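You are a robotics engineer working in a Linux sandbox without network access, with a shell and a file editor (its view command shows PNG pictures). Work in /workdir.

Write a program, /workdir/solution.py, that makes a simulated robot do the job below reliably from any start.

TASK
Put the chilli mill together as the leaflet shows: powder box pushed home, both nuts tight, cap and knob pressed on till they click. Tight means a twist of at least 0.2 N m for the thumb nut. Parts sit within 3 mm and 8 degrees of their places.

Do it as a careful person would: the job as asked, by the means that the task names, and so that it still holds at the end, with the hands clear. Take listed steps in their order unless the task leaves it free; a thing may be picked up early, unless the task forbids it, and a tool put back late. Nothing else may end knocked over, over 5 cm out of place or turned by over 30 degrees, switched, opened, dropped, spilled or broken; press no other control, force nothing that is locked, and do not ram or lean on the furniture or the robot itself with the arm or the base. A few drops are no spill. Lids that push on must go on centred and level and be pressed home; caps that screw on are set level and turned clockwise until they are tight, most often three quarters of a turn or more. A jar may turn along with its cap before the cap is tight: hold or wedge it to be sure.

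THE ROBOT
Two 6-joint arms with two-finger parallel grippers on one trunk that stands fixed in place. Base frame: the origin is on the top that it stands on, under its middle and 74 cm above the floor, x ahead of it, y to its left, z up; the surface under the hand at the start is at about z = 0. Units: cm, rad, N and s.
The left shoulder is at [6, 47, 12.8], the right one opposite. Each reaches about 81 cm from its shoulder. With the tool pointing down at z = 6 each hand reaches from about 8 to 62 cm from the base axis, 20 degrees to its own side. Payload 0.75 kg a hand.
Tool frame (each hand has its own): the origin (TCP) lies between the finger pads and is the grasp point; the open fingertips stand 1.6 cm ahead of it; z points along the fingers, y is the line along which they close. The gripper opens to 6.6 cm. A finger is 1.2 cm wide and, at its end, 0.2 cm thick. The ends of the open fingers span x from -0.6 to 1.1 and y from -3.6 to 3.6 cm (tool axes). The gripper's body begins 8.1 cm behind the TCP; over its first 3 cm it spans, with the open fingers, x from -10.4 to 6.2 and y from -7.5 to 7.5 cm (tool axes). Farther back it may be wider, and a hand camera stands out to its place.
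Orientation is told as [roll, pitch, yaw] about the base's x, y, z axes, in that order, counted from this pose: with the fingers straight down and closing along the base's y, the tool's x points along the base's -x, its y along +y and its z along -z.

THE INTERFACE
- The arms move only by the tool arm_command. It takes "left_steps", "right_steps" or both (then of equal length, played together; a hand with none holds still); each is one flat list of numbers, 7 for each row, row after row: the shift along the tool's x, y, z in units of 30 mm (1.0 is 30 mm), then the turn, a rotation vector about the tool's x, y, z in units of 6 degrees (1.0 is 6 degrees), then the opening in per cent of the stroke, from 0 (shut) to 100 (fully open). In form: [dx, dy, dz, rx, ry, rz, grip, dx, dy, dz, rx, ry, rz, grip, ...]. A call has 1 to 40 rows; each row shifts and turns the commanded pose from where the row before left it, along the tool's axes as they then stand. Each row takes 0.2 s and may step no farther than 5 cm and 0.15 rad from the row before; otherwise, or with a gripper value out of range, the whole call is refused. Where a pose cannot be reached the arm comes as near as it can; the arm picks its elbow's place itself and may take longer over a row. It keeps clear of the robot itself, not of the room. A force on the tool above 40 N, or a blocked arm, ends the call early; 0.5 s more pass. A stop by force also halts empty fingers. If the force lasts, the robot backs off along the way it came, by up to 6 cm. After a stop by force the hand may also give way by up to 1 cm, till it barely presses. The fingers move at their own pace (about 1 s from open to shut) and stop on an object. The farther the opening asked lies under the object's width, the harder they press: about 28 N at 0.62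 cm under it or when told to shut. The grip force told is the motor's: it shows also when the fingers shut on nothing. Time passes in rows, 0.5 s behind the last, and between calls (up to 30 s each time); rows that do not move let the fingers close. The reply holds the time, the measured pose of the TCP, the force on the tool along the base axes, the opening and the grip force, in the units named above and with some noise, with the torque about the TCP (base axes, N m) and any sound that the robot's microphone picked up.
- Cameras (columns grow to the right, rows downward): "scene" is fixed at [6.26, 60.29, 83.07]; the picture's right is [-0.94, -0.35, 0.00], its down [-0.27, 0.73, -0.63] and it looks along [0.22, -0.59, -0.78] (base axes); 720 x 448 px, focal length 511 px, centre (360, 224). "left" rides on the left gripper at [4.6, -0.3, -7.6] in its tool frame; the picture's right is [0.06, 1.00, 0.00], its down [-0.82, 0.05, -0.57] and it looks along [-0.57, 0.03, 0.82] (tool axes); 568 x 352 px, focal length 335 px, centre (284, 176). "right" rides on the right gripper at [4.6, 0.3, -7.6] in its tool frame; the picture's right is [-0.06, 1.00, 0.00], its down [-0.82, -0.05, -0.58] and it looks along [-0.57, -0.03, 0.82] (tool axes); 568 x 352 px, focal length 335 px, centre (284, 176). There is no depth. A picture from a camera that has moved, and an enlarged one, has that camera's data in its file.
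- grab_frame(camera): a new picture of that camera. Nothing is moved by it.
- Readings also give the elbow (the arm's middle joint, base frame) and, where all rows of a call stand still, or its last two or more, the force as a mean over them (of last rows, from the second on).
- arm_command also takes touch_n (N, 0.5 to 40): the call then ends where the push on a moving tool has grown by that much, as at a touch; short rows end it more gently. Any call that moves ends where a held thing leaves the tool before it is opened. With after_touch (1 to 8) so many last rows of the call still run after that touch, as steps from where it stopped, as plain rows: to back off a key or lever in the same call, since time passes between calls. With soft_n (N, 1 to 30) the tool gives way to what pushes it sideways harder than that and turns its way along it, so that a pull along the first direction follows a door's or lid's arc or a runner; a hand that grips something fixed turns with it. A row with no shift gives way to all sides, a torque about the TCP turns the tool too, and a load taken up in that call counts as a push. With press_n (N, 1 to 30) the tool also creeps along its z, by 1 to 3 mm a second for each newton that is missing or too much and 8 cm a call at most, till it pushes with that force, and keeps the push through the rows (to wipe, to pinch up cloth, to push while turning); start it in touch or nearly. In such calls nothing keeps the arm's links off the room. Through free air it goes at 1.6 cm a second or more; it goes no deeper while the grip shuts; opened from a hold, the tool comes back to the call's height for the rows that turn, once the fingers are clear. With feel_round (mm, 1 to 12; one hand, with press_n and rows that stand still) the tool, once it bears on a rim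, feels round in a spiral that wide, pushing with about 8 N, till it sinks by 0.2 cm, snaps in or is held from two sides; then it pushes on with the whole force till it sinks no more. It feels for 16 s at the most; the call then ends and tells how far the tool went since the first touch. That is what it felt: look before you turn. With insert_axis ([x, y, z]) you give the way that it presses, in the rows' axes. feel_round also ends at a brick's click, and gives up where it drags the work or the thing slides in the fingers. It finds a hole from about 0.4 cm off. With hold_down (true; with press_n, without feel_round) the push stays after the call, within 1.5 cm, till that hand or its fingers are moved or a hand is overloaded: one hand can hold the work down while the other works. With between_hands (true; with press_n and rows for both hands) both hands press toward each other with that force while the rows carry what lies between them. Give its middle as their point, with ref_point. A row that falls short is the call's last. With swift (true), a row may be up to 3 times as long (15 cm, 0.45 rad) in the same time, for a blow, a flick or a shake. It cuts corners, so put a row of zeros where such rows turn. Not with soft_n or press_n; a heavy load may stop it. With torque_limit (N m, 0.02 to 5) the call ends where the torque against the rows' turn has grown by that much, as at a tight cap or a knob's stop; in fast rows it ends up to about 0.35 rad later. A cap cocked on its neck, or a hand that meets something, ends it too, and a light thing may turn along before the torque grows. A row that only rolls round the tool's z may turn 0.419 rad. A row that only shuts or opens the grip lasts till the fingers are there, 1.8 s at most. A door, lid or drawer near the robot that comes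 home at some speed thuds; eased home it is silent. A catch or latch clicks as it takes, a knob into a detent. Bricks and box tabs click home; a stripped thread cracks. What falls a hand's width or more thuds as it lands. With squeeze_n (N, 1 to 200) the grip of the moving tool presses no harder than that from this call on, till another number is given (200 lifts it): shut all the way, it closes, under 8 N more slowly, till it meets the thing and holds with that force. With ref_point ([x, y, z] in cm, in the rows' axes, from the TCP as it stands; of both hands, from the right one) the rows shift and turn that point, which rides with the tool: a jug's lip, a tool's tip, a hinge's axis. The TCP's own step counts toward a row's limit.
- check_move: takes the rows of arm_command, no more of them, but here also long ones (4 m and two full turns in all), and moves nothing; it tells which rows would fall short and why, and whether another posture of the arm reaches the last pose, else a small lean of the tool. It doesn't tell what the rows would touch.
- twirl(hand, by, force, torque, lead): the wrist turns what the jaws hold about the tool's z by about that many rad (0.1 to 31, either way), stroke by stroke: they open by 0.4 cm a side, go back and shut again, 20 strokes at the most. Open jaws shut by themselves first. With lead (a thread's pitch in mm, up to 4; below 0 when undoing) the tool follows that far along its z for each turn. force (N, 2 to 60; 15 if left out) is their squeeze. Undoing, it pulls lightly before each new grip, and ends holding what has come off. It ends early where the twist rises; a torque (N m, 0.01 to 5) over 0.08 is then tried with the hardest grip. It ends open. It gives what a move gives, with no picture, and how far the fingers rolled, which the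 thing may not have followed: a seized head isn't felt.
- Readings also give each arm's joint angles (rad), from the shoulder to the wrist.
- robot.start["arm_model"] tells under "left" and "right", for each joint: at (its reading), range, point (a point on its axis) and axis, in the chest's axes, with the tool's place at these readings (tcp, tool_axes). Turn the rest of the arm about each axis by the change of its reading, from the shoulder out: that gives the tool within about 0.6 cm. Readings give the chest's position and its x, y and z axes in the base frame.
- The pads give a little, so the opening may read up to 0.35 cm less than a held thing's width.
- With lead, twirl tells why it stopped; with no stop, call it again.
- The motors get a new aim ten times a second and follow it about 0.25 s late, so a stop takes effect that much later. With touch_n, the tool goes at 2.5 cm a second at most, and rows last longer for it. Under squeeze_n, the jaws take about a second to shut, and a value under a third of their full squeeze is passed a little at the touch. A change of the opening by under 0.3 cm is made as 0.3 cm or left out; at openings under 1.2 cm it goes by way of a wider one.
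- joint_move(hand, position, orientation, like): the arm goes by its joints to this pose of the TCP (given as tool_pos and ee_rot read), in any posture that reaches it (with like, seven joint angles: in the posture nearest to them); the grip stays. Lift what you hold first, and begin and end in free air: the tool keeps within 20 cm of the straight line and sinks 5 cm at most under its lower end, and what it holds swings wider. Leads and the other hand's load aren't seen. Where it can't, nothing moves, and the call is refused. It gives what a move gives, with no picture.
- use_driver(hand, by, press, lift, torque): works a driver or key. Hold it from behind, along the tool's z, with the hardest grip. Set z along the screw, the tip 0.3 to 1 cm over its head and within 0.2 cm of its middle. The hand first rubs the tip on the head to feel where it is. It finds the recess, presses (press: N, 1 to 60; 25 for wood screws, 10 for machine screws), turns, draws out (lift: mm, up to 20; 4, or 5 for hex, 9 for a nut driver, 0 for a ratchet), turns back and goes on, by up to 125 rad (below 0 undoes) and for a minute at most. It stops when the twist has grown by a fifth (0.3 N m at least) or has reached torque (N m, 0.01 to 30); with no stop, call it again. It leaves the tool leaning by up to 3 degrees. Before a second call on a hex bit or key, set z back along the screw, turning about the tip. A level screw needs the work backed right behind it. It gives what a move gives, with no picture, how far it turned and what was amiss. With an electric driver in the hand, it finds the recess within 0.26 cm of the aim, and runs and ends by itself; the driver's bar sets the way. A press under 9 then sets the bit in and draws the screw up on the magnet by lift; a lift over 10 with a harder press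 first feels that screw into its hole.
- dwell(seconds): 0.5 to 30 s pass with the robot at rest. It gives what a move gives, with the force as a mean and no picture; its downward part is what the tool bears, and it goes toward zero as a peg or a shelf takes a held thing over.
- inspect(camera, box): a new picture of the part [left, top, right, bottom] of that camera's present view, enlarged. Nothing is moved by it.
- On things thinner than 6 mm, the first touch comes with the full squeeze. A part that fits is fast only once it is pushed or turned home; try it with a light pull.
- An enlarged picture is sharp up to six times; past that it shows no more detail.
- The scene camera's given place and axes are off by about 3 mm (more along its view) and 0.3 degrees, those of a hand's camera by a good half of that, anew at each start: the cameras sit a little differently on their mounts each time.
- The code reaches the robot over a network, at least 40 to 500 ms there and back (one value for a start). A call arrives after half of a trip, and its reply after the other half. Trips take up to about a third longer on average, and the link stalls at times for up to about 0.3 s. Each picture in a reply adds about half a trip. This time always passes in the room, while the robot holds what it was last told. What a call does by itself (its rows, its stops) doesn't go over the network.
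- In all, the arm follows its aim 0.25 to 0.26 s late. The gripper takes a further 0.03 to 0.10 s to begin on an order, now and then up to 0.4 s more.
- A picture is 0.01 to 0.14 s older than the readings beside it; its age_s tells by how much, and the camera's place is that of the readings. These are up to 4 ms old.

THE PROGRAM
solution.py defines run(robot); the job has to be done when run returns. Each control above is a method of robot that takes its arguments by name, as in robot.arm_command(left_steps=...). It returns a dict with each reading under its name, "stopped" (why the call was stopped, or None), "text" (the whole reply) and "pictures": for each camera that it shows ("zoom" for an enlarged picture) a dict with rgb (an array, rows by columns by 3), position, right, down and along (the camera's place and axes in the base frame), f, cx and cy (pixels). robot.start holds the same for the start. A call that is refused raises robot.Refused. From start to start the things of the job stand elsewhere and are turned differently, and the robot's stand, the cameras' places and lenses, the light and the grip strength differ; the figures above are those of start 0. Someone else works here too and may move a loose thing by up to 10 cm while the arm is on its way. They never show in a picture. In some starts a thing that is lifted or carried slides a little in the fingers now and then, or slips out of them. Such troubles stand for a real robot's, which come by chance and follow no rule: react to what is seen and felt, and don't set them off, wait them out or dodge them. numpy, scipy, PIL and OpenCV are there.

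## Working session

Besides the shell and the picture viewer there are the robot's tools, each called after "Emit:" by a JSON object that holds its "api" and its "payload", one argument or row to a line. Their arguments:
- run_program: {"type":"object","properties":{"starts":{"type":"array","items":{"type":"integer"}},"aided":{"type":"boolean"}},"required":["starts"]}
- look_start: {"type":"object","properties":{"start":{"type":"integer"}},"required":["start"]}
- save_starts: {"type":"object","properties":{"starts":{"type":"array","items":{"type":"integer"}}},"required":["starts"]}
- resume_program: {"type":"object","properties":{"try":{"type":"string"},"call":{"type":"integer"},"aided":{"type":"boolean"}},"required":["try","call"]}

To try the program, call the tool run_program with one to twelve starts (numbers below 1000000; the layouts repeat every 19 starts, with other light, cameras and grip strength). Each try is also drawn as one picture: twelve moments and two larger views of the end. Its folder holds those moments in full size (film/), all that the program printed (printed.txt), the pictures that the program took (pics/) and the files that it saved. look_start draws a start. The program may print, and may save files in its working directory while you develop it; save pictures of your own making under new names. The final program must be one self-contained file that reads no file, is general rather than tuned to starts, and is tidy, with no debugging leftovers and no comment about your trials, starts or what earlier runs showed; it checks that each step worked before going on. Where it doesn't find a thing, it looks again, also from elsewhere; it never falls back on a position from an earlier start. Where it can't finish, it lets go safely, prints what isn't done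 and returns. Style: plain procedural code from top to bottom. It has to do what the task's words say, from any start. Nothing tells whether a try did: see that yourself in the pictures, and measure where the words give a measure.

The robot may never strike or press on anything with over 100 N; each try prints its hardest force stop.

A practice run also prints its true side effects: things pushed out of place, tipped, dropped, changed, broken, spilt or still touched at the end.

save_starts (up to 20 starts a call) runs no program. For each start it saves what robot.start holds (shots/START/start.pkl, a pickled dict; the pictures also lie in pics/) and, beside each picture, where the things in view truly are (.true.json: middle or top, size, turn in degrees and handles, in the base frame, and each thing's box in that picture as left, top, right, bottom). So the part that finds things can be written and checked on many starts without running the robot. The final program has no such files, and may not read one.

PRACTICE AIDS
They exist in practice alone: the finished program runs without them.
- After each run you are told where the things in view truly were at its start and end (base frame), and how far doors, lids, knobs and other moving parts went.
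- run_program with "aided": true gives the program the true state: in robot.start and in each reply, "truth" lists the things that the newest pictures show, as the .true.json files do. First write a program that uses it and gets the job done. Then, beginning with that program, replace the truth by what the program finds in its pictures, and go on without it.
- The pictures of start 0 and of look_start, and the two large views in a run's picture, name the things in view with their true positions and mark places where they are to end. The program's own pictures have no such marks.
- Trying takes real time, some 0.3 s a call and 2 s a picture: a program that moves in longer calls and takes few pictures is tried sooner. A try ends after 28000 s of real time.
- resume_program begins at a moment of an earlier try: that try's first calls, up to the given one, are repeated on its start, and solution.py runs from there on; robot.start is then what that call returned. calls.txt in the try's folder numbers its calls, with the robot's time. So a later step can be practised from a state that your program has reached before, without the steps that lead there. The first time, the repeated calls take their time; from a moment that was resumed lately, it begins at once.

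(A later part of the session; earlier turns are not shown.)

```bash
cd /workdir; cat src/65_mill.py src/70_taking.py
```

```text
# ---------------------------------------------------------------- bringing the mill within reach of both hands

WORK_YAWS = np.radians([170, 175, 180, 185])        # so turned, the mill's front faces the left arm


def room_for_mill(mill):
    """The least gap between the mill's foot and a tray."""
    along = np.linspace(-1, 1, 15)
    outline = np.vstack([np.c_[7.5 * along, 0 * along + 6.5 * side, 0 * along] for side in (-1, 1)])
    return min((np.abs(carry(inverse(state["things"][hand + " tray"]) @ mill, outline)[:, :2]) - (14, 15.5)).max(1).min()
               for hand in HANDS)


def work_stretch(mill):
    """The longest stretch that either arm needs to hold a part over the mill."""
    spots = (("left", (0, 0, 20.0)), ("right", (0, 0, 22.5)), ("right", (POST_X, 0, 19.3)), ("right", (-POST_X, 0, 19.3)))
    return max(stretch(hand, frame(carry(mill, point), FINGERS_DOWN)) for hand, point in spots)


def workplace():
    def cost(mill):
        return work_stretch(mill) + 0.35 * abs(mill[0, 3] - 19) + 5 * max(0, 1.0 - room_for_mill(mill))

    places = [frame((x, y, 0), yaw=yaw) for x in range(18, 22) for y in np.arange(-7, 7, 0.25) for yaw in WORK_YAWS]
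    return min(places, key=cost)


def legs(mill, goal):
    """The mill's way to the goal in short legs. It turns midway between the trays, where it has room."""
    middle = np.mean([state["things"][hand + " tray"][1, 3] for hand in HANDS])
    poses = []
    while len(poses) < 30:
        spin = wrap(yaw_of(goal) - yaw_of(mill))
        shift = (goal[:3, 3] if abs(spin) < 0.35 else np.array([22.0, middle, 0])) - mill[:3, 3]
        if abs(spin) < 0.1 and np.all(np.abs(shift[:2]) < (1.0, 0.6)):
            break
        shift, spin = np.clip(shift, (-2.5, -1.5, 0), (2.5, 1.5, 0)), np.clip(spin, -0.28, 0.28)
        mill = frame(mill[:3, 3] + shift, yaw=yaw_of(mill) + spin)
        poses.append(mill)
    return poses


def legs_within_reach(hand, grip, poses):
    """How many of the mill's poses the hand can follow in this grip, and the longest stretch among them."""
    last, longest = None, 0.0
    for count, mill in enumerate(poses):
        joints = posture(hand, mill @ grip)
        if joints is None or abs(joints[5]) > 2.6 or last is not None and abs(joints[5] - last[5]) > 1:
            return count, -longest
        last, longest = joints, max(longest, stretch(hand, mill @ grip))
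    return len(poses), -longest


def take_mill(goal):
    """Pinch the top plate between its outer edge and its hole, with the hand that can take it farthest."""
    way = [mill_place()] + legs(mill_place(), goal)
    grips = [(hand, hand_pose((0, side * 3.95, 8.7), yaw) @ frame((-0.2, 0, 0)))
             for hand in HANDS for side in (-1, 1) for yaw in (0, np.pi)]
    hand, grip = max(grips, key=lambda choice: legs_within_reach(*choice, way))
    if legs_within_reach(hand, grip, way)[0] < 2:
        raise Trouble("the mill is out of reach")
    make_room(other(hand))
    state["watcher"] = None
    travel(hand, within_reach(hand, shifted(mill_place() @ grip, 10 * UP)), HIGH - 3, opening=STROKE)
    mill = sight_mill(look(hand))
    if mill is None or np.linalg.norm(mill[:2, 3] - way[0][:2, 3]) > 1.5:
        return None
    slide(hand, shifted(mill @ grip, 3.5 * UP), opening=5.2)
    mill = sight_mill(look(hand))
    if mill is None:
        return None
    creep(hand, shifted(mill @ grip, 1.6 * UP), gaps=(0.8, 0.0), within=0.1)
    slide(hand, mill @ grip, step=0.5, allow=0, touch_n=8)
    if 3.2 < set_fingers(hand, 0, squeeze_n=200) < 5.0:
        return hand
    let_go(hand, 5.2, 10 * UP)
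    return None


def drag_mill(hand, goal):
    """Lead the pinched mill leg by leg, looking after each, for as long as the hand can follow."""
    height = tool(hand)[2, 3]
    for _ in range(24):
        mill, start = mill_place(), tool(hand)
        way = legs(mill, goal)
        grip = inverse(mill) @ start
        if not way or legs_within_reach(hand, grip, [mill, way[0]])[0] < 2:
            return
        reply = follow(hand, line(start, shifted(way[0] @ grip, 0.3 * (height - start[2, 3]) * UP), 1.0), rest=1)
        set_mill_place(tool(hand) @ inverse(grip), 0.7, 0.07)
        mill = sight_mill(look(hand), learning=False)
        if mill is None:
            return
        set_mill_place(mill, 0.7, 0.07)
        if reply["stopped"] or state["arms"][hand]["width"] < 3.0:
            return


def place_mill():
    goal = workplace()
    for _ in range(7):
        miss = twist_between(mill_place(), goal)
        near = abs(miss[0]) < 1.6 and abs(miss[1]) < 1.2 and abs(miss[5]) < 0.14
        if near and work_stretch(mill_place()) < REACH - 0.5 or not legs(mill_place(), goal):
            return
        hand = take_mill(goal)
        if hand:
            drag_mill(hand, goal)
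            let_go(hand, 5.2, 10 * UP)
            set_mill_place(mill_place(), 0.7, 0.07)
        if not hand or sight_mill(look(hand)) is None:
            hand = min(HANDS, key=lambda hand: np.linalg.norm(tool(hand)[:2, 3] - mill_place()[:2, 3]))
            study_mill(hand)
    raise Trouble("the mill could not be brought within reach of both hands")


# ---------------------------------------------------------------- taking parts

ALL_ROUND = np.arange(16) * np.pi / 8
ACROSS = (0.0, np.pi)                       # facing along the posts, square to the view of the hand that watches
BESIDE_POSTS = (-2.3, -1.57, -0.85, 0.85, 1.57, 2.3)      # the facings at which a leaning hand clears them
PAD = frame((-0.2, 0, 0))                   # the pads' middle lies a little to the side of the TCP


def upright_grips(height, yaws=ALL_ROUND):
    return [hand_pose((0, 0, height), yaw) @ PAD for yaw in yaws]


# For each part: the hand that fits it, the tool's possible poses on it, its width there, the ways that the tool
# may face at the mill, and the height over its seat at which it is brought in.
PARTS = {
    "box": {"hand": "left", "grips": [hand_pose((-1.9 * np.cos(yaw), -3.7, 3.0), yaw) for yaw in ACROSS], "width": 1.0},
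    "spindle": {"hand": "left", "grips": upright_grips(9.6, ALL_ROUND[::4]), "width": 0.9, "facings": ACROSS, "over": 4.2},
    "ring": {"hand": "left", "grips": [hand_pose((0, 0, 2.6), yaw, 0.7) @ frame((-0.1, 0, -0.1)) for yaw in ALL_ROUND],
             "width": 4.2, "facings": (np.pi / 2,), "over": 13.3},
    "hopper": {"hand": "left", "width": 0.25, "facings": (0.0,), "over": 12.3,
               "grips": [frame(yaw=yaw) @ frame((0, -4.15, 4.8), turn([0.27, 0, 0]) @ FINGERS_DOWN) @ PAD
                         for yaw in ALL_ROUND]},
    "bar": {"hand": "right", "grips": upright_grips(1.1, ACROSS), "width": 2.4, "facings": ACROSS, "over": 6.7},
    "nut": {"hand": "right", "grips": [hand_pose((0, 0, 1.9), yaw) for yaw in ALL_ROUND], "width": 2.6,
            "facings": ACROSS, "over": 2.8},
    "spacer": {"hand": "right", "grips": upright_grips(1.9), "width": 1.9, "facings": ACROSS, "over": 6.0},
    "crank": {"hand": "right", "grips": upright_grips(2.2, ACROSS), "width": 2.0, "facings": ACROSS, "over": 4.0},
    "cap": {"hand": "right", "grips": upright_grips(2.05), "width": 1.8, "facings": ACROSS, "over": 2.5},
    "knob": {"hand": "right", "grips": upright_grips(3.2), "width": 2.65, "facings": ACROSS, "over": 4.0},
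}


def along(pose, distance):
    return pose @ frame((0, 0, distance))


def held_pose(hand):
    return tool(hand) @ state["arms"][hand]["held"]["pose"]


def tool_for(hand, pose):
    """Where the tool has to be for the held part to have this pose."""
    return pose @ inverse(state["arms"][hand]["held"]["pose"])


def strain(hand, poses):
    """How awkward it is for the arm to take up these poses."""
    cost = 0.0
    for pose in poses:
        joints = posture(hand, pose)
        if joints is None:
            return np.inf
        cost += max(0, stretch(hand, pose) - 54) ** 2 / 10 + 0.3 * joints[3] ** 2 + 0.1 * joints[5] ** 2
    return cost


def neighbours(hand, name, view, pose):
    """Points on what stands round a part: the mill, the tray's rim, the empty stand and other loose parts in the view."""
    points = [surface(built(), mill_place()), surface(SHAPES["tray"], state["things"][hand + " tray"])]
    points[1][:, 2] = np.where(points[1][:, 2] > points[1][:, 2].mean(), TRAY_RIM, 0.0)
    if name == "spindle" and upright(pose):
        state["things"]["stand"] = pose
    elif "stand" in state["things"]:
        points.append(surface(SHAPES["stand"][:1], state["things"]["stand"]))
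    loose = {kind_of(part) for part in SEATS if part not in state["fitted"] and part != name
             and PARTS[kind_of(part)]["hand"] == hand}
    for kind in sorted(loose):
        near = spot(view, kind, lambda spots: np.abs(np.linalg.norm((spots - pose[:3, 3])[:, :2], axis=1) - 9) < 7)
        if near is not None:
            points.append(surface(SHAPES[sought_as(kind, near)], near))
    return np.vstack(points)


def crowding(pose, opening, points):
    """How badly the hand at this pose comes too near the points."""
    points = carry(inverse(pose), points)
    gap = min(np.maximum(solid["corners"].min(0) - points, points - solid["corners"].max(0)).max(1).min()
              for solid in hand_shape(opening))
    return 10 * max(0, 1.0 - gap) ** 2


def seat_of(name):
    """A part's place in the mill's frame. The knob's follows the crank, which droops a little."""
    if name == "knob" and "crank" in state["fitted"]:
        return frame(carry(state["fitted"]["crank"], (PIN_X, 0, 2.7)) - 2.0 * UP)
    return SEATS[name]


def seats_for(name, grip, facings):
    """The turns of the part's seat at which the tool, in this grip, faces one of these ways."""
    return [frame(seat_of(name)[:3, 3], yaw=yaw - facing(grip)) for yaw in facings] if facings else [seat_of(name)]


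def awkwardness(hand, pose, width, points, failed):
    """The cost of gripping at this pose of the tool: for the arm, for what stands near, and if the like has failed."""
    return (strain(hand, [pose, shifted(pose, 3 * UP)]) + crowding(pose, width + 1.6, points)
            + crowding(along(pose, -3.5), STROKE, points)
            + sum(4.0 for tried in failed if np.linalg.norm(twist_between(tried, pose)[3:]) < 0.6))


def best_grip(hand, name, pose, points, failed):
    """The grip and the turn of the seat that suit the arm best, both where the part lies and at the mill, and their cost."""
    part, choices = PARTS[kind_of(name)], []
    for grip in grips_for(kind_of(name), pose):
        here = awkwardness(hand, pose @ grip, part["width"], points, failed)
        for seat in seats_for(name, grip, part.get("facings") if upright(pose) else BESIDE_POSTS):
            there = mill_place() @ seat @ grip
            choices.append((here + strain(hand, [there, shifted(there, part.get("over", 2) * UP)]), grip, seat, here))
    cost, grip, seat, here = min(choices, key=lambda choice: choice[0])
    return grip, seat, here if cost < np.inf else cost


def seen_at(view, kind, guess, shift, height, tilt=None):
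    """The part's pose if the view shows it near the guess, else None."""
    found = fit_thing(view, kind, guess, shift, height, tilt)
    return found["pose"] if rating(view, kind, found) > least_rating(kind, guess, True) else None


def holds(hand, width):
    return -0.4 < state["arms"][hand]["width"] - width < 0.25


def grasp(hand, name, pose, grip, width):
    """Close in on a part by sight and shut the fingers on it where it is that wide; tells whether it is in the hand."""
    kind, opening = kind_of(name), width + 1.6
    travel(hand, within_reach(hand, along(pose @ grip, -7)), HIGH - 4, opening=STROKE)
    pose = seen_at(look(hand), kind, pose, 0.6, 0.3)
    if pose is None:
        return None
    slide(hand, within_reach(hand, along(pose @ grip, -3.5)))
    pose = seen_at(look(hand), kind, pose, 0.25, 0.25)
    if pose is None:
        return None
    set_fingers(hand, opening)
    short = creep(hand, pose @ grip, way=(pose @ grip)[:3, 2], gaps=(2.2, 1.3, 0.6, 0.25, 0.0), beyond=0.2)
    if short < (0.4 if upright(pose) and kind != "bar" else 0.9):       # by what lies low, the fingertips may meet the tray
        set_fingers(hand, 0, squeeze_n=200)
    if holds(hand, width):
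        grip = along(grip, -short) if short > 0.3 else grip
        state["arms"][hand]["held"] = {"name": name, "pose": inverse(grip), "width": width, "from": pose}
        slide(hand, within_reach(hand, shifted(tool(hand), 3.5 * UP)), step=0.9)
        if holds(hand, width):
            return True
    let_go(hand, opening, -5 * tool(hand)[:3, 2])
    return False


def glint_on_hub(view, pose):
    """How much lighter than the rest the lightest part of the crank's hub is: much, where the pin is taken for it."""
    x, y = np.meshgrid(*[np.linspace(-0.7, 0.7, 12)] * 2)
    lightness = sample(view["tones"], project(view, carry(pose, np.dstack([x, y, 0 * x + 1.55]))))[..., 0]
    return np.percentile(lightness, 92) - np.percentile(lightness, 40)


def study_crank(hand, rough):
    """The crank's pose by a closer look, or None: it may lie aslant, and from afar its two ends look alike."""
    centre = np.array([PIN_X / 2, 0, 0.7])
    middle = carry(rough, centre)
    lookout(hand, *middle[:2])
    view, best, pose = look(hand, middle, 3.0), 1.0, None
    for half_turn in (0, np.pi):
        for cant in (0.0, -0.4, 0.4):
            guess = frame(middle, yaw=yaw_of(rough) + half_turn) @ frame(axes=turn([cant, 0, 0])) @ frame(-centre)
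            found = fit_thing(view, "crank", guess, 0.6, 0.7)
            merit = rating(view, "crank", found) - glint_on_hub(view, found["pose"])
            if merit > best:
                best, pose = merit, found["pose"]
    return pose


def settled(kind, roll):
    """The roll nearest to this one at which the part rests."""
    return min([0.0, *TUMBLES.get(kind, ())], key=lambda rest: abs(wrap(rest - roll)))


def roll_of(kind, pose):
    return settled(kind, np.arctan2(pose[2, 1], pose[2, 2]))


def moves_for(kind, pose):
    """The ways to lay a part better: a grip, the part's width in it, the roll at which it is let go, and a cost.

    A fallen part is set up by a hand that leans one way to take it and the other way to let it go, or is only shifted."""
    if upright(pose):
        return [(frame((PIN_X, 0, 0)) @ grip, 0.7, 0.0, 3 * abs(grip[1, 1])) for grip in upright_grips(3.05, ALL_ROUND[::2])]
    roll = roll_of(kind, pose)
    pinches, wide, long = TUMBLES[kind][roll]
    side, level, tips, moves = np.sign(roll), frame(axes=turn([-roll, 0, 0])), PAD @ frame((0, 0, -1.0)), []
    righted = roll - side * min(abs(roll) - 0.05, 1.42 if wide else 0.9)
    if wide:
        for lean, let_go_at, cost in ((0.8, righted, 0), (-0.58, righted, 0), (0.3, roll, 3), (-0.3, roll, 3), (0, roll, 4)):
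            leaning = level @ hand_pose((0, 0, 0), np.pi / 2 * (side if lean >= 0 else -side), lean) @ tips
            moves += [(pinch @ leaning, wide, let_go_at, cost) for pinch in pinches]
    if long:
        pinch = frame((0, SHAPES[kind][0]["profile"][-1, 0], long / 2)) if wide else pinches[0]      # over the bore
        moves += [(pinch @ level @ hand_pose((0, 0, 0), yaw) @ tips, long, roll if wide else righted, 3.5) for yaw in ACROSS]
    return moves


def grips_for(kind, pose):
    """The grips that take a part on from this pose: to its seat if it stands, else to stand."""
    if upright(pose):
        return PARTS[kind]["grips"]
    return [grip for grip, _, let_go_at, _ in moves_for(kind, pose) if let_go_at != roll_of(kind, pose)]


def bare_places(hand, view, size):
    """Places on the tray where the view shows nothing round a thing of this size, or least; each with the share not bare."""
    bare = cv2.blur(painted(view, PAINTS["tray"]).astype(np.float32), (5, 5)) > 0.8
    x, y = np.meshgrid(*[np.linspace(-half, half, int(3 * half)) for half in size[:2] / 2 + 1.8])
    ground, tray, places = np.dstack([x, y, 0 * x + TRAY_FLOOR]).reshape(-1, 3), state["things"][hand + " tray"], []
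    for x, y in np.mgrid[-10:11:2, -12:13:2].reshape(2, -1).T:
        for yaw in ALL_ROUND[::2]:
            if np.all(np.abs(carry(frame((x, y, 0), yaw=yaw), ground)[:, :2]) < (13, 14.5)):
                place = frame((*carry(tray, (x, y, 0))[:2], 0), yaw=yaw_of(tray) + yaw)
                pixels = project(view, carry(place, ground))
                column, row = pixels[in_sight(view, pixels)].astype(int).T
                places.append((1 - bare[row, column].sum() / len(ground), place))
    mixed = [places[index] for index in np.random.default_rng(0).permutation(len(places))]
    return sorted(mixed, key=lambda place: place[0])[:100]


def lay_better(hand, name, view, pose, points, failed):
    """Move a part that lies badly to a bare place: a fallen one so that it stands, the crank so that its hub is free."""
    kind = kind_of(name)
    grip, width, roll, _ = min(moves_for(kind, pose),
                               key=lambda move: awkwardness(hand, pose @ move[0], move[1], points, failed) + move[3])
    if posture(hand, pose @ grip) is None:
        raise Trouble("the %s lies out of reach" % name)
    lowered, rest = lying(kind, roll), lying(kind, settled(kind, roll))
    next_grips = grips_for(kind, rest)
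    next_grips = next_grips[::len(next_grips) // 5 + 1]

    def cost(share, place):
        away = twist_between(pose @ grip, place @ lowered @ grip)
        return (60 * share + awkwardness(hand, place @ lowered @ grip, width, points, ())
                + min(awkwardness(hand, place @ rest @ then, width, points, ()) for then in next_grips)
                + 0.3 * np.linalg.norm(away[3:]) + 0.03 * np.linalg.norm(away[:3]))

    size = np.ptp(surface(SHAPES[kind], rest), axis=0)
    place = min(bare_places(hand, view, size), key=lambda choice: cost(*choice))[1]
    outcome = grasp(hand, name, pose, grip, width)
    if outcome:
        goal = tool_for(hand, place @ lowered)
        travel(hand, shifted(goal, 1.8 * UP), 9.0 if upright(pose) else HIGH - 4, step=2.2)
        creep(hand, goal, foot(hand), gaps=(1.0, 0.5, 0.0), within=0.5)
        let_go(hand, width + 1.6, -5 * tool(hand)[:3, 2])
    failed[:] = [] if outcome else failed + [pose @ grip] * (outcome is False)
    return outcome


def take(hand, name):
    """Find a part, lay it better if need be, and pick it up; tells its seat, turned to suit the grip."""
    kind, failed, laid = kind_of(name), [], 0
    for attempt in range(12):
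        if failed or attempt > laid + 1:
            state["upset"].add(kind)
        view, pose = search_for(hand, kind)
        points = neighbours(hand, name, view, pose)
        pose = study_crank(hand, pose) if kind == "crank" and upright(pose) else pose
        if pose is None:
            continue
        grip, seat, cost = best_grip(hand, name, pose, points, failed)
        if upright(pose):
            badly = kind == "crank" and (cost > 1.5 + 3 * laid or tilt_of(pose) > 0.2)
        else:
            badly = kind != "spindle" or cost > 3 + 3 * laid
        if badly:
            laid += bool(lay_better(hand, name, view, pose, points, failed))
            continue
        insist(cost < np.inf, "the %s lies out of reach" % name)
        outcome = grasp(hand, name, pose, grip, PARTS[kind]["width"])
        if outcome:
            return seat
        failed += [pose @ grip] * (outcome is False)
    raise Trouble("the %s could not be picked up" % name)
```

```bash
cd /workdir; cat src/60_finding.py; cat dev/hooks.py; ls runs | tail -20; ls runs/057_start103 | head -20
```

```text
# ---------------------------------------------------------------- finding things

SIDE = {"left": 1, "right": -1}
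HIGH = 24.0                                 # at this height the empty fingers clear everything on the table
STANCES = ((0, 7), (0.25, 11), (0.45, 16))  # for a look at the mill: the hand's lean, and how far it stands back

# How each thing is sought: the height of its foot, the yaws to try, and the least rating that counts as found.
SOUGHT = {
    "mill": (0.0, np.arange(18) * np.pi / 18, 1.1),
    "tray": (0.0, np.radians(np.arange(-12, 13, 4)), 1.3),
    "box": (TRAY_FLOOR, np.arange(24) * np.pi / 12, 1.0),
    "spindle": (TRAY_FLOOR + 0.4, np.arange(6) * np.pi / 12, 1.6),
    "ring": (TRAY_FLOOR, [0], 1.0),
    "hopper": (TRAY_FLOOR, [0], 1.0),
    "bar": (1.2, np.arange(18) * np.pi / 18, 1.35),
    "nut": (TRAY_FLOOR, [0], 1.4),
    "spacer": (TRAY_FLOOR, [0], 1.0),
    "crank": (0.9, np.arange(24) * np.pi / 12, 1.1),
    "cap": (TRAY_FLOOR, [0], 0.3),
    "knob": (TRAY_FLOOR, [0], 1.8),
}
FAINT = ("spacer", "cap")                   # on their sides these hardly stand out from the tray


def kind_of(name):
    return name.split()[-1]


def on_bench(points):
    """Where loose things may lie: within reach, and short of the leaflet with its pictures of them."""
    x, y = points[..., 0], np.abs(points[..., 1])
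    return (x > 4) & (y < 60) & (x < np.where(y > 27, 60, 47))


def clear_of_mill(points):
    return on_bench(points) & (np.abs(carry(inverse(mill_place()), points)[..., :2]) > (7.5, 6.5)).any(-1)


def park(hand):
    travel(hand, hand_pose((20, SIDE[hand] * 33, 27), 0.0), HIGH, opening=STROKE)


def make_room(hand):
    if np.linalg.norm(tool(hand)[:2, 3] - mill_place()[:2, 3]) < 24:
        park(hand)


def lookout(hand, x, y):
    """Look down on the table round a point, from high up."""
    pose = hand_pose((x - 12, y, 30), 0.0)
    while posture(hand, pose) is None:
        shoulder = state["arms"][hand]["shoulder"]
        away = np.linalg.norm(pose[:2, 3] - shoulder[:2])
        pose = shifted(pose, np.sign(30 - away) * heading(bearing_from(hand, pose[:3, 3])))
        pose = hand_pose(pose[:3, 3], np.arctan2(y - pose[1, 3], x - pose[0, 3]))
    travel(hand, pose, HIGH, opening=STROKE)
    return look(hand)


def learn_white(view):
    """Take the camera's colour cast from the tray that fills most of this view."""
    pixels = np.argwhere(view["covered"][::4, ::4] == 0)[:, ::-1] * 4
    spots = on_level(view, pixels, TRAY_FLOOR)
    column, row = pixels[(spots[:, 0] < 45) & (np.abs(np.abs(spots[:, 1]) - 28) < 17)].T
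    tones = view["tones"][row, column]
    view["white"] = np.median(tones[tones[:, 0] > np.percentile(tones[:, 0], 90) - 0.35], axis=0)
    state["arms"][view["hand"]]["white"] = view["white"]


def sought_as(kind, pose):
    """The shape by which a thing is known in this pose: the upright spindle together with its stand."""
    return "stand" if kind == "spindle" and upright(pose) else kind


def middle_of(kind, pose):
    points = surface(SHAPES[kind], pose)
    return (points.min(0) + points.max(0)) / 2


def rating(view, kind, found):
    pose = found["pose"]
    whole = sought_as(kind, pose)
    marked = "burr" if whole == "spindle" else whole
    return (likeness(view, SHAPES[whole], pose) + found["share"]) * paint_share(view, SHAPES[marked], PAINTS[marked], pose)


def least_rating(kind, pose, again):
    """The rating at which a thing counts as found, or as seen again where it has been found."""
    if upright(pose):
        return SOUGHT[kind][2] * (0.8 if again else 1.0)
    return {"spacer": 0.45, "cap": 0.22, "spindle": 0.7}.get(kind, 1.1) * (0.55 if again else 1.0)


def fit_thing(view, kind, guess, shift, height, tilt=None):
    """Fit a thing that lies on the table, with these doubts of its place, its height and its tilt."""
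    tilt = tilt or ({"crank": 0.18, "bar": 0.03}.get(kind, 0.012) if upright(guess) else 0.06)
    yaw = 0.001 if len(SOUGHT[kind][1]) == 1 and tilt_of(guess) < 0.5 else 0.1
    return fit([view], SHAPES[sought_as(kind, guess)], guess, spread((shift, shift, height), (tilt, tilt, yaw)))


def lying(kind, roll):
    """The pose of a part that is rolled about its own x and rests on a tray's floor, round the origin."""
    on_pin = -0.14 if kind == "crank" and roll == np.pi else 0.0
    pose = frame(axes=turn([0, on_pin, 0]) @ turn([roll, 0, 0]))
    points = surface(SHAPES[kind], pose)
    return shifted(pose, np.r_[-(points.min(0) + points.max(0))[:2] / 2, TRAY_FLOOR - points[:, 2].min()])


def spot(view, kind, allowed=clear_of_mill, height=0.3, tilt=None, fallen=False, again=False):
    """The pose of the best thing of this kind in the view, or None. It has to stand upright unless it may have fallen."""
    stances = [(frame(SOUGHT[kind][0] * UP), SOUGHT[kind][1])]
    for roll in TUMBLES.get(kind, ()) if fallen else ():
        count = 32 if kind in ("spindle", "bar", "crank") else 1 if roll == np.pi else 12
        stances.append((lying(kind, roll), np.arange(count) * 2 * np.pi / count))
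    best, pose = 0.0, None
    for stance, yaws in stances:
        whole, faint = sought_as(kind, stance), kind in FAINT and not upright(stance)
        where = (lambda spots: allowed(spots) & (bare_round(view, spots) > 0.95)) if faint else allowed
        for guess in scan(view, SHAPES[whole], PAINTS[whole], stance, yaws, where, 4):
            found = fit_thing(view, kind, guess, 0.4 + height / 2, height, tilt)
            merit = rating(view, kind, found) * (0.85 if faint else 1.0)
            if merit > max(best, least_rating(kind, found["pose"], again)):
                best, pose = merit, found["pose"]
    return pose


def hand_shape(width, tips=((0.9, 0.8, -0.5, 1.5),)):
    """The hand as blocks, each told by half its width, its thickness and its two ends; the tips ample if not given."""
    steps = (*tips, (1.3, 2.2, -3.0, -0.5), (1.8, 4.0, -8.1, -3.0))
    return [block((-10.4, -7.5, -16), (6.2, 7.5, -8.1), BLACK)] + [
        block((-wide, side * width / 2, back), (wide + 0.2, side * (width / 2 + thick), front), BLACK)
        for wide, thick, back, front in steps for side in (-1, 1)]


def built(but=None):
    """The mill with the parts that are on it, as one shape."""
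    return SHAPES["mill"] + [solid for name, seat in state["fitted"].items() if name != but
                             for solid in placed(SHAPES[kind_of(name)], seat)]


def in_the_way(view, but=None):
    """What may hide something in this view: the other hand, and the parts that are held."""
    hand = other(view["hand"])
    tapered = ((0.2, 0.3, 1.1, 1.6), (0.4, 0.5, 0.4, 1.1), (0.65, 0.8, -0.5, 0.4))
    solids = [(hand_shape(state["arms"][hand]["width"], tapered), tool(hand))]
    for holder, arm in state["arms"].items():
        if arm["held"] and arm["held"]["name"] != but:
            solids.append((SHAPES[kind_of(arm["held"]["name"])], tool(holder) @ arm["held"]["pose"]))
    return solids


def fit_mill(view, slack=0.0):
    """Fit the mill near where it is taken to be; tells too how far off that is, in standard deviations."""
    rows, noise = seeming_motion(view)
    doubt = rows @ state["doubt"] @ rows.T + 2 * noise
    found = fit([view], built(), mill_place(), doubt + spread((slack, slack, 0), (0, 0, slack / 10)), in_the_way)
    miss = twist_between(mill_place(), found["pose"])
    return dict(found, surprise=np.sqrt(miss @ np.linalg.solve(doubt + 2 * found["doubt"], miss)))


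def sight_mill(view, learning=True):
    """The mill's pose as this view shows it, or None. It is sought farther off if it isn't where it was."""
    known = mill_place()
    for slack in (0.4, 1.8, None):
        if slack is None:
            pose = spot(view, "mill", on_bench, 1.0, 0.04)
            if pose is None:
                return None
            set_mill_place(pose @ frame(yaw=np.pi * (abs(wrap(yaw_of(pose) - yaw_of(known))) > np.pi / 2)), 1.0, 0.05)
        found = fit_mill(view, slack or 0.4)
        if found["share"] > (0.5 if found["surprise"] > 3 else 0.42) and found["count"] > 20:
            if found["surprise"] > 3:
                set_mill_place(mill_place(), 0.7 + (slack or 0), 0.1)
            return learn(view, found) if learning or found["surprise"] > 3 else found["pose"]
    set_mill_place(known, 1.0, 0.05)
    return None


def view_mill(hand, yaw, stances):
    """Look at the mill with the camera facing about that way; tells the view and the mill's pose in it."""
    centre = mill_place()[:3, 3]
    inward = -heading(bearing_from(hand, centre))
    for lean, back, nearer in [(lean, back, nearer) for nearer in range(0, 16, 3) for lean, back in stances]:
        pose = hand_pose(centre + (24 - 6 * lean) * UP - back * heading(yaw) + nearer * inward, yaw, lean)
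        if posture(hand, pose) is not None and pose[0, 3] > 9:
            travel(hand, pose, HIGH)
            view = look(hand)
            return view, sight_mill(view)
    return None, None


def label_shows(view, mill):
    """Whether the face at the mill's -y bears the light label; None if the view doesn't show that face."""
    across, up = np.meshgrid(np.linspace(-1, 1, 16), np.linspace(0, 1, 4))
    lightness = []
    for x, z, percentile in ((3.2 * across, 5.6 + up, 70), (4.2 * np.sign(across) + 1.8 * across, 3 + 3 * up, 50)):
        points = carry(mill, np.dstack([x, 0 * x + FACE_Y, z]).reshape(-1, 3))
        pixels = project(view, points)
        seen = in_sight(view, pixels)
        if unit(points.mean(0) - view["camera"][:3, 3]) @ mill[:3, 1] < 0.3 or seen.mean() < 0.35:
            return None
        lightness.append(np.percentile(sample(view["tones"], pixels[None, seen])[0, :, 0], percentile))
    return bool(lightness[0] - lightness[1] > 0.47)


def study_mill(hand):
    """Find the mill, calibrate this hand on it from several sides, and tell its front from its back if they show."""
    for x, y in ((32, 3 * SIDE[hand]), (36, -6 * SIDE[hand]), (22, 0), (32, 12 * SIDE[hand]), (44, 0)):
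        if sight_mill(lookout(hand, x, y)) is not None:
            break
    else:
        raise Trouble("the mill was not found")
    toward = bearing_from(hand, mill_place()[:3, 3]) + 0.5 * SIDE[hand]
    square = toward + np.clip(wrap(yaw_of(mill_place()) + np.pi / 2 - toward, np.pi), -1.0, 1.0)
    for yaw, stances in ((square, STANCES[::-1]), (square + (0.9 if square < toward else -0.9), STANCES)):
        view, mill = view_mill(hand, yaw, stances)
        for half_turn in (0, np.pi) if mill is not None else ():
            label = label_shows(view, mill @ frame(yaw=half_turn))
            if label is not None and "front known" not in state:
                state["mean"][-1] += half_turn + np.pi * (not label)
                state["front known"] = True


def study_tray(hand):
    """Find the hand's tray and keep a view that is centred on it."""
    for x, y in ((33, mill_place()[1, 3] + 29 * SIDE[hand]), (33, 22 * SIDE[hand]), (33, 36 * SIDE[hand])):
        view = lookout(hand, x, y)
        tray = spot(view, "tray", lambda points: SIDE[hand] * points[:, 1] > 8)
        if tray is not None:
            state["things"][hand + " tray"] = tray
            return
    raise Trouble("the %s tray was not found" % hand)


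def survey():
    for hand in HANDS:
        hand_view(hand, state["robot"].start["pictures"][hand])
    set_mill_place(frame((32, 0, 0)), 0.1, 0.01)
    for hand in HANDS[::-1]:
        learn_white(lookout(hand, 32, 32 * SIDE[hand]))
    for hand in HANDS:
        study_mill(hand)
        study_tray(hand)
    for hand in HANDS:
        if "front known" not in state:
            make_room(other(hand))
            study_mill(hand)
    insist("front known" in state, "the mill's front was not told from its back")


def watch(hand, point, yaw, distance, leans=(0.0, 0.2, 0.4, 0.6)):
    """Aim the hand's camera at a point from that far off, facing `yaw`, with the first lean that is within reach."""
    for lean in leans:
        pose = hand_pose(point, yaw, lean) @ frame((0.47 * distance - 4.6, 0, 7.6 - 0.88 * distance))
        if posture(hand, pose) is not None:
            travel(hand, pose, HIGH, opening=STROKE)
            return True
    return False


def without_mill(view):
    """The view with the mill blanked out, as its studs look like small parts."""
    widened = project(view, surface(built(), mill_place()))[:, None] + [(-9, -9), (-9, 9), (9, -9), (9, 9)]
    cv2.fillConvexPoly(view["covered"], cv2.convexHull(widened.reshape(-1, 2).astype(np.int32)), 1)
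    return view


def search_for(hand, kind):
    """Look over the hand's side of the table for a part, first round its tray; tells the view and the part's pose.

    Where something has gone wrong with such a part, a closer look tells whether it has fallen over."""
    (x, y), fallen = state["things"][hand + " tray"][:2, 3], kind in state["upset"]
    for dx, dy in ((1, 0), (8, -9), (8, 9), (-9, -9), (-9, 9), (16, 0), (0, -20), (0, 20), (-16, 0)):
        view = without_mill(lookout(hand, x + dx, np.clip(y + dy * SIDE[hand], -52, 52)))
        pose = spot(view, kind, fallen=fallen)
        if pose is not None and fallen:
            middle = middle_of(kind, pose)
            lookout(hand, *middle[:2])
            pose = spot(look(hand, middle, 2.5), kind, lambda spots: np.linalg.norm((spots - middle)[:, :2], axis=1) < 3,
                        fallen=True, again=True)
        if pose is not None:
            return view, pose
    raise Trouble("the %s was not found" % kind)



# ================= development hooks =================
import pickle, time, traceback, os
np.set_printoptions(precision=2,suppress=True,linewidth=200)
LOG=open('log.txt','a'); _t0=time.time(); _n=[0]
def note(*a):
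    print('%4d %5.0f'%(_n[0],state['reading']['clock'] if state else 0),*a,file=LOG,flush=True)
def show(T):
    if T is None: return 'None'
    if T[2,2]<0: return '<%.2f %.2f %.2f y%.1f t%.1f>'%(*T[:3,3],np.degrees(np.arctan2(-T[0,1],T[1,1])),np.degrees(tilt_of(T)))
    return '(%.2f %.2f %.2f y%.1f t%.1f)'%(*T[:3,3],np.degrees(yaw_of(T)),np.degrees(tilt_of(T)))
def overlay(view,items,gap=4):
    im=np.ascontiguousarray(view['rgb'][...,::-1]).copy()
    cs,_=cv2.findContours(view['covered'],cv2.RETR_LIST,cv2.CHAIN_APPROX_SIMPLE);cv2.drawContours(im,cs,-1,(255,100,0),1)
    for i,(sh,T,oth) in enumerate(items):
        e=visible_edges(view,sh,T,oth,gap=gap)
        for a in e['pixels']: im[int(a[1]),int(a[0])]=[(0,255,0),(255,255,0),(255,0,255),(0,255,255)][i%4]
    return im
TRUTH={};NUTS=[]
NAMES={'mill':'chilli mill','box':'powder box','spindle':'burr spindle','ring':'ring burr','hopper':'brass hopper','bar':'red bridge bar','nut':'thumb nut','spacer':'white spacer','crank':'black crank','cap':'domed cap','knob':'wooden crank knob','stand':'burr spindle'}
class Spy:
    def __init__(s,r): s.r=r; s.start=r.start; s.Refused=r.Refused; s.keep(r.start)
    def keep(s,o):
        n=[t for t in o.get('truth',[]) if t['name']=='thumb nut']
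        if n: NUTS[:]=n
        for t in o.get('truth',[]): TRUTH[t['name']]=dict(t,n=_n[0])
    def __getattr__(s,k):
        def f(**a):
            _n[0]+=1
            o=getattr(s.r,k)(**a); s.keep(o)
            ex=[l[:400].replace('the commanded pose','cp').replace('the force on the tool','force') for l in o['text'].split('\n') if l and not l.startswith(('clock','left_','right_','chest','taken','left joints','right joints','stops so far')) and 'times; it has' not in l]
            if (o['stopped'] or ex) and 'torque grew' not in str(ex): note('   !',k,{x:(np.round(y,2).tolist() if not isinstance(y,str) else y) for x,y in a.items() if 'steps' not in x},[e[:110] for e in ex],repr(o['stopped'])[:60])
            return o
        return f
def truth(n):
    n=kind_of(n);t=TRUTH.get(NAMES.get(n,n))
    if n=='nut': return [(t['centre'],t['yaw'],t['tilt']) for t in NUTS]
    return t and (t['centre'],t['yaw'],t['tilt'],t['foot_top_z'],'@%d'%t['n'])
def rel(n):
    m=TRUTH.get('chilli mill');n=kind_of(n)
    ts=NUTS if n=='nut' else [TRUTH.get(NAMES[n])]
    if not m or not ts or not ts[0]: return ''
    M=inverse(frame(m['centre'][:2]+[0],yaw=np.radians(m['yaw'])))
    return 'REL '+' '.join('%s y%d t%d z%s'%(carry(M,t['centre'])[:2],wrap(t['yaw']-m['yaw'],360),t['tilt'],t['foot_top_z']) for t in ts)
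_fit=fit;_hv=hand_view;LAST=[]
def flush(keep=0):
    while len(LAST)>keep:
        v=LAST.pop(0);cv2.imwrite('o%04d.jpg'%v['n'],overlay(dict(v,camera=np.eye(4)),v['items'][-4:]),[1,92])
def hand_view(h,p):
    flush(2);v=_hv(h,p);v['n']=_n[0];v['items']=[];LAST.append(v)
    pickle.dump(({k:v[k] for k in ('camera','tool','hand','white','covered')},{k:p[k] for k in ('rgb','f','cx','cy')},dict(TRUTH),state['arms'][h]['held'],dict(state['fitted']),mill_place(),state['arms'][h]['width']),open('v%04d.pkl'%_n[0],'wb'))
    return v
def fit(views,shape,guess,doubt,others=lambda v:()):
    f=_fit(views,shape,guess,doubt,others);f['moved']=twist_between(guess,f['pose'])
    for v in views:
        C=inverse(v['camera']);v['last']=f
        v['items']=[i for i in v['items'] if i[0][0] is not shape[0]]+[(shape,C@f['pose'],[(s,C@T) for s,T in others(v)])]
    return f
_sm=sight_mill
def sight_mill(view,learning=True):
    p=_sm(view,learning);f=view.get('last')
    if learning or view.get('sur',9)>2: note('  mill',view['hand'][0],'%.2f %d s%.1f'%(f['share'],f['count'],view.get('sur',0)),f['moved'][:3],show(p),TRUTH and truth('mill')[:2] if 'chilli mill' in TRUTH else '')
    return p
def save(tag):
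    keep={k:v for k,v in state.items() if k not in('robot','reading')}
    pickle.dump((keep,_n[0],TRUTH),open('state_%s.pkl'%tag,'wb'));note('SAVED',tag)
def restore(robot,path):
    keep,n,T=pickle.load(open(path,'rb'));state.clear();state.update(keep,robot=robot);state.setdefault('clicks',0);state.setdefault('pops',0);state.setdefault('watcher',None);state.setdefault('touches',{});state.setdefault('upset',set());_n[0]=n;TRUTH.update(T);take_reading(robot.start)

def inm(T): return show(inverse(mill_place())@T) if T is not None else None
_an=anchor
def anchor(view):
    c=view['camera'].copy();r=_an(view);f=view['last'];view['an']='%.2f/%d'%(f['share'],f['count']);return r
_me=measure;MEAS=[]
def measure(views,name,guess,doubt):
    f=_me(views,name,guess,doubt);MEAS.append('%.2f/%d %s'%(f['share'],f['count'],inm(f['pose'])));MEAS[:]=MEAS[-2:];f['views']=views;VIEWS[:]=views
    if not GAUGING[0]: note('  meas',name,inm(guess),'->',MEAS[-1],rel(name),' '.join(v['hand'][0]+v.get('an','') for v in views))
    return f
_ga=gauge;GAUGING=[0];VIEWS=[]
def gauge(h):
    b=inm(held_pose(h));n=state['arms'][h]['held']['name'];GAUGING[0]=1
    r=_ga(h);GAUGING[0]=0;note('  gauge',n,b,'->',*MEAS,rel(n),' '.join(v['hand'][0]+v.get('an','') for v in VIEWS));return r
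def st(tag,h):
    note(tag,inm(held_pose(h)) if state['arms'][h]['held'] else inm(tool(h)),state['reading'].get(h+'_mean force',state['reading'][h+'_force']),state['arms'][h]['width'])
_fm=fit_mill
def fit_mill(view,slack=0.):
    f=_fm(view,slack);view['sur']=f['surprise'];return f
_pl=play;TRACE=[0]
def play(h,path,*a,**k):
    q0=state['arms'][h]['joints'];r=_pl(h,path,*a,**k)
    if TRACE[0] and len(path):
        A=state['arms'][h];M=mill_place()[:3,:3];t=twist_between(forward(h,path[-1]+joint_offsets(h))[0],tool(h))
        note('      .',inm(held_pose(h) if A['held'] else tool(h)),'e',t[:3]@M,'A' if np.all(k.get('allow',1)==1) else 'f','dq',((path[-1]-q0)*1000).round().astype(int)[1:5],'miss',((A['joints']-path[-1])*1000).round().astype(int)[1:5],'lag',(A['lag']*1000).round().astype(int)[1:3],r[h+'_force'][2])
    return r
_bg=best_grip
def best_grip(h,name,P,pts,failed):
    g,s,c=_bg(h,name,P,pts,failed)
    if failed!=(): note('  grip',name,show(P),truth(name),show(P@g),'cost %.1f crowd %.1f'%(c,crowding(P@g,PARTS[kind_of(name)]['width']+1.6,pts)))
    return g,s,c
_sa=seen_at
def seen_at(v,k,g,a,b,tilt=None):
    P=_sa(v,k,g,a,b,tilt);note('    seen',k,show(v['last']['pose']),'%.2f'%rating(v,k,v['last']),'' if P is not None else 'NOT THERE');return P
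_gr=grasp
SHUT=[0,0]
def grasp(h,name,P,g,w):
    SHUT[:]=0,0;r=_gr(h,name,P,g,w);note('  grasp',name,w,r,'shut %.2f short %.2f'%tuple(SHUT));return r
_cr=creep
def creep(*a,**k):
    SHUT[1]=_cr(*a,**k);return SHUT[1]
_en=enter
def enter(h,seat,mouth,*a,**k):
    n=_n[0];r=_en(h,seat,mouth,*a,**k);st('  enter %.2f %s in %d calls'%(mouth,r,_n[0]-n),h);return r
_lo=lower
def lower(h,*a):
    _lo(h,*a);st('  lowered',h)
_ro=roll
def roll(h,a,o,**k):
    r=_ro(h,a,o,**k)
    if o==0: ROLLS.append('%.2f:%.2f%s'%(a,r[h+'_moment'][2],'S' if r['stopped'] else '')+('/%d'%r[h+'_finger_force'] if ROLLS and ROLLS[-1][:4]!='0.04' else '')+(' z%.1f'%tool(h)[2,3] if a>.1 else ''))
    return r
ROLLS=[];_sd=screw_down
def screw_down(h,name,seat):
    ROLLS.clear();r=_sd(h,name,seat);note('  screw','%.2f'%r,' '.join(ROLLS));return r
_os=onto_studs
def onto_studs(h,seat):
    r=_os(h,seat);st('  studs %s'%r,h);return r
_sq=squeeze_knob
def squeeze_knob(h,seat):
    TRACE[0]=1;r=_sq(h,seat);TRACE[0]=0;note('  squeeze',r,rel('cap'),rel('knob'));return r
_sf=set_fingers
def set_fingers(h,o,**k):
    if TRACE[0]: note('    fingers',state['arms'][h]['width'],state['reading'][h+'_finger_force'],state['reading'][h+'_force'])
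    w=_sf(h,o,**k)
    if o==0: SHUT[0]=w
    return w
_ta=take_again
def take_again(*a):
    note('  AGAIN');return _ta(*a)
_lf=lift_off
def lift_off(*a):
    note('  LIFTOFF');return _lf(*a)
_sb=start_box
def start_box(h):
    r=_sb(h);note('  start_box',r);return r
_ds=do_step
def do_step(name,*a):
    try: _ds(name,*a)
    finally: note('==',name,rel(name)[:60] if 'nut' not in name else rel(name))
    save(name.replace(' ','_'))
_pb=put_back
def put_back(h):
    if 'Trouble' in traceback.format_exc(): note('TROUBLE',traceback.format_exc().strip().split('\n')[-1])
    _pb(h)
def pose_txt(P): return 'None' if P is None else '(%.1f %.1f %.1f roll %.2f pitch %.2f xyaw %.0f)'%(*P[:3,3],np.arctan2(P[2,1],P[2,2]),np.arcsin(P[2,0]),np.degrees(np.arctan2(P[1,0],P[0,0])))
_ft=fit_thing;CAND=[]
def fit_thing(v,k,g,*a):
    f=_ft(v,k,g,*a);CAND.append((v,k,g,f));del CAND[:-20];return f
_sp=spot
def spot(v,k,*a,**kw):
    CAND.clear();P=_sp(v,k,*a,**kw)
    if kw.get('fallen'):
        b={}
        for _,_,g,f in CAND: r='%.1f'%np.arctan2(g[2,1],g[2,2]);b[r]=max(b.get(r,0),rating(v,k,f))
        note('  spot',k,pose_txt(P),' '.join('%s:%.2f'%x for x in b.items()),truth(k))
    return P
_lb=lay_better
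def lay_better(h,name,view,P,pts,failed):
    note('  LAY',name,pose_txt(P),' '.join('%.1f'%(awkwardness(h,P@m[0],m[1],pts,failed)+m[3]) for m in moves_for(kind_of(name),P)))
    return _lb(h,name,view,P,pts,failed)
_run=run
def run(robot):
    try: _run(Spy(robot))
    except Exception: note(traceback.format_exc());print('CRASH')
    flush()
054_start3
054_start4
054_start5
055_start0
055_start1
055_start2
055_start3
055_start4
055_start5
056_start38
056_start40
056_start42
056_start43
056_start44
056_start45
057_start103
057_start104
057_start105
057_start106
057_start107
calls.txt
film
film.png
pics
printed.txt
solution.py
```

```bash
cd /workdir; cat runs/057_start103/printed.txt; ls runs/057_start103/pics | grep png | awk -F_ '$1>=700 && $1<=1130' | tr '\n' ' '; cat dev/mont.py
```

```text
Stopped: the knob is not in its place. Not done: knob.
1000_zoom.png 1002_right.png 1004_right.png 1020_right.png 1022_zoom.png 1023_right.png 1026_zoom.png 1027_right.png 1046_zoom.png 1047_right.png 1050_zoom.png 1051_right.png 1070_zoom.png 1071_right.png 1073_zoom.png 1074_right.png 1089_zoom.png 1090_right.png 1092_zoom.png 1093_right.png 1113_zoom.png 1114_right.png 1118_zoom.png 1119_right.png 700_zoom.png 702_right.png 704_right.png 722_right.png 724_right.png 725_zoom.png 727_right.png 729_right.png 740_right.png 742_zoom.png 743_right.png 745_zoom.png 746_right.png 766_zoom.png 767_right.png 771_zoom.png 772_right.png 793_zoom.png 794_right.png 798_zoom.png 799_right.png 818_zoom.png 819_right.png 822_zoom.png 823_right.png 839_zoom.png 840_right.png 843_zoom.png 844_right.png 861_zoom.png 862_right.png 865_zoom.png 866_right.png 884_zoom.png 885_right.png 888_zoom.png 889_right.png 906_zoom.png 907_right.png 909_zoom.png 910_right.png 928_zoom.png 929_right.png 933_zoom.png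 934_right.png 951_zoom.png 952_right.png 954_zoom.png 955_right.png 994_right.png 996_right.png 997_zoom.png 999_right.png import sys,cv2,numpy as np
def mont(files,out,cols=2,size=None,rot=False):
    g=[cv2.imread(f) if isinstance(f,str) else f for f in files]
    if rot: g=[i[::-1,::-1] for i in g]
    size=size or (g[0].shape[1],g[0].shape[0])
    g=[cv2.resize(np.ascontiguousarray(i),size,interpolation=cv2.INTER_AREA) for i in g]
    while len(g)%cols: g.append(np.zeros_like(g[0]))
    cv2.imwrite(out,np.vstack([np.hstack(g[i:i+cols]) for i in range(0,len(g),cols)]))
if __name__=='__main__':
    a=sys.argv[1:];rot='-r' in a
    a=[x for x in a if x!='-r']
    mont(a[1:],'/workdir/pics/a.png',int(a[0]),rot=rot)
```

```bash
cd /workdir/runs/057_start103/pics; python3 /workdir/dev/mont.py 3 742_zoom.png 745_zoom.png 766_zoom.png 743_right.png 746_right.png 767_right.png 1092_zoom.png 1113_zoom.png 1118_zoom.png 1093_right.png 1114_right.png 1119_right.png; sed -n '738,770p' ../calls.txt | cut -c1-200
```

```text
738 969.4 s inspect
739 970.0 s grab_frame
740 972.2 s arm_command
741 973.0 s arm_command
742 973.9 s arm_command
743 974.0 s inspect
744 974.6 s grab_frame
745 976.2 s arm_command
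746 977.1 s arm_command
747 978.3 s arm_command
748 979.4 s arm_command
749 983.2 s arm_command
750 987.0 s arm_command
751 987.9 s arm_command
752 988.7 s arm_command
753 989.9 s arm_command
754 990.9 s arm_command
755 994.8 s arm_command
756 998.6 s arm_command
757 1002.4 s arm_command
758 1006.3 s arm_command
759 1007.9 s arm_command
760 1009.5 s arm_command
761 1011.2 s arm_command
762 1011.3 s inspect
763 1011.8 s grab_frame
764 1014.5 s arm_command
765 1015.4 s arm_command
766 1015.5 s inspect
767 1016.0 s grab_frame
768 1017.8 s arm_command
769 1018.7 s arm_command
770 1019.9 s arm_command
```

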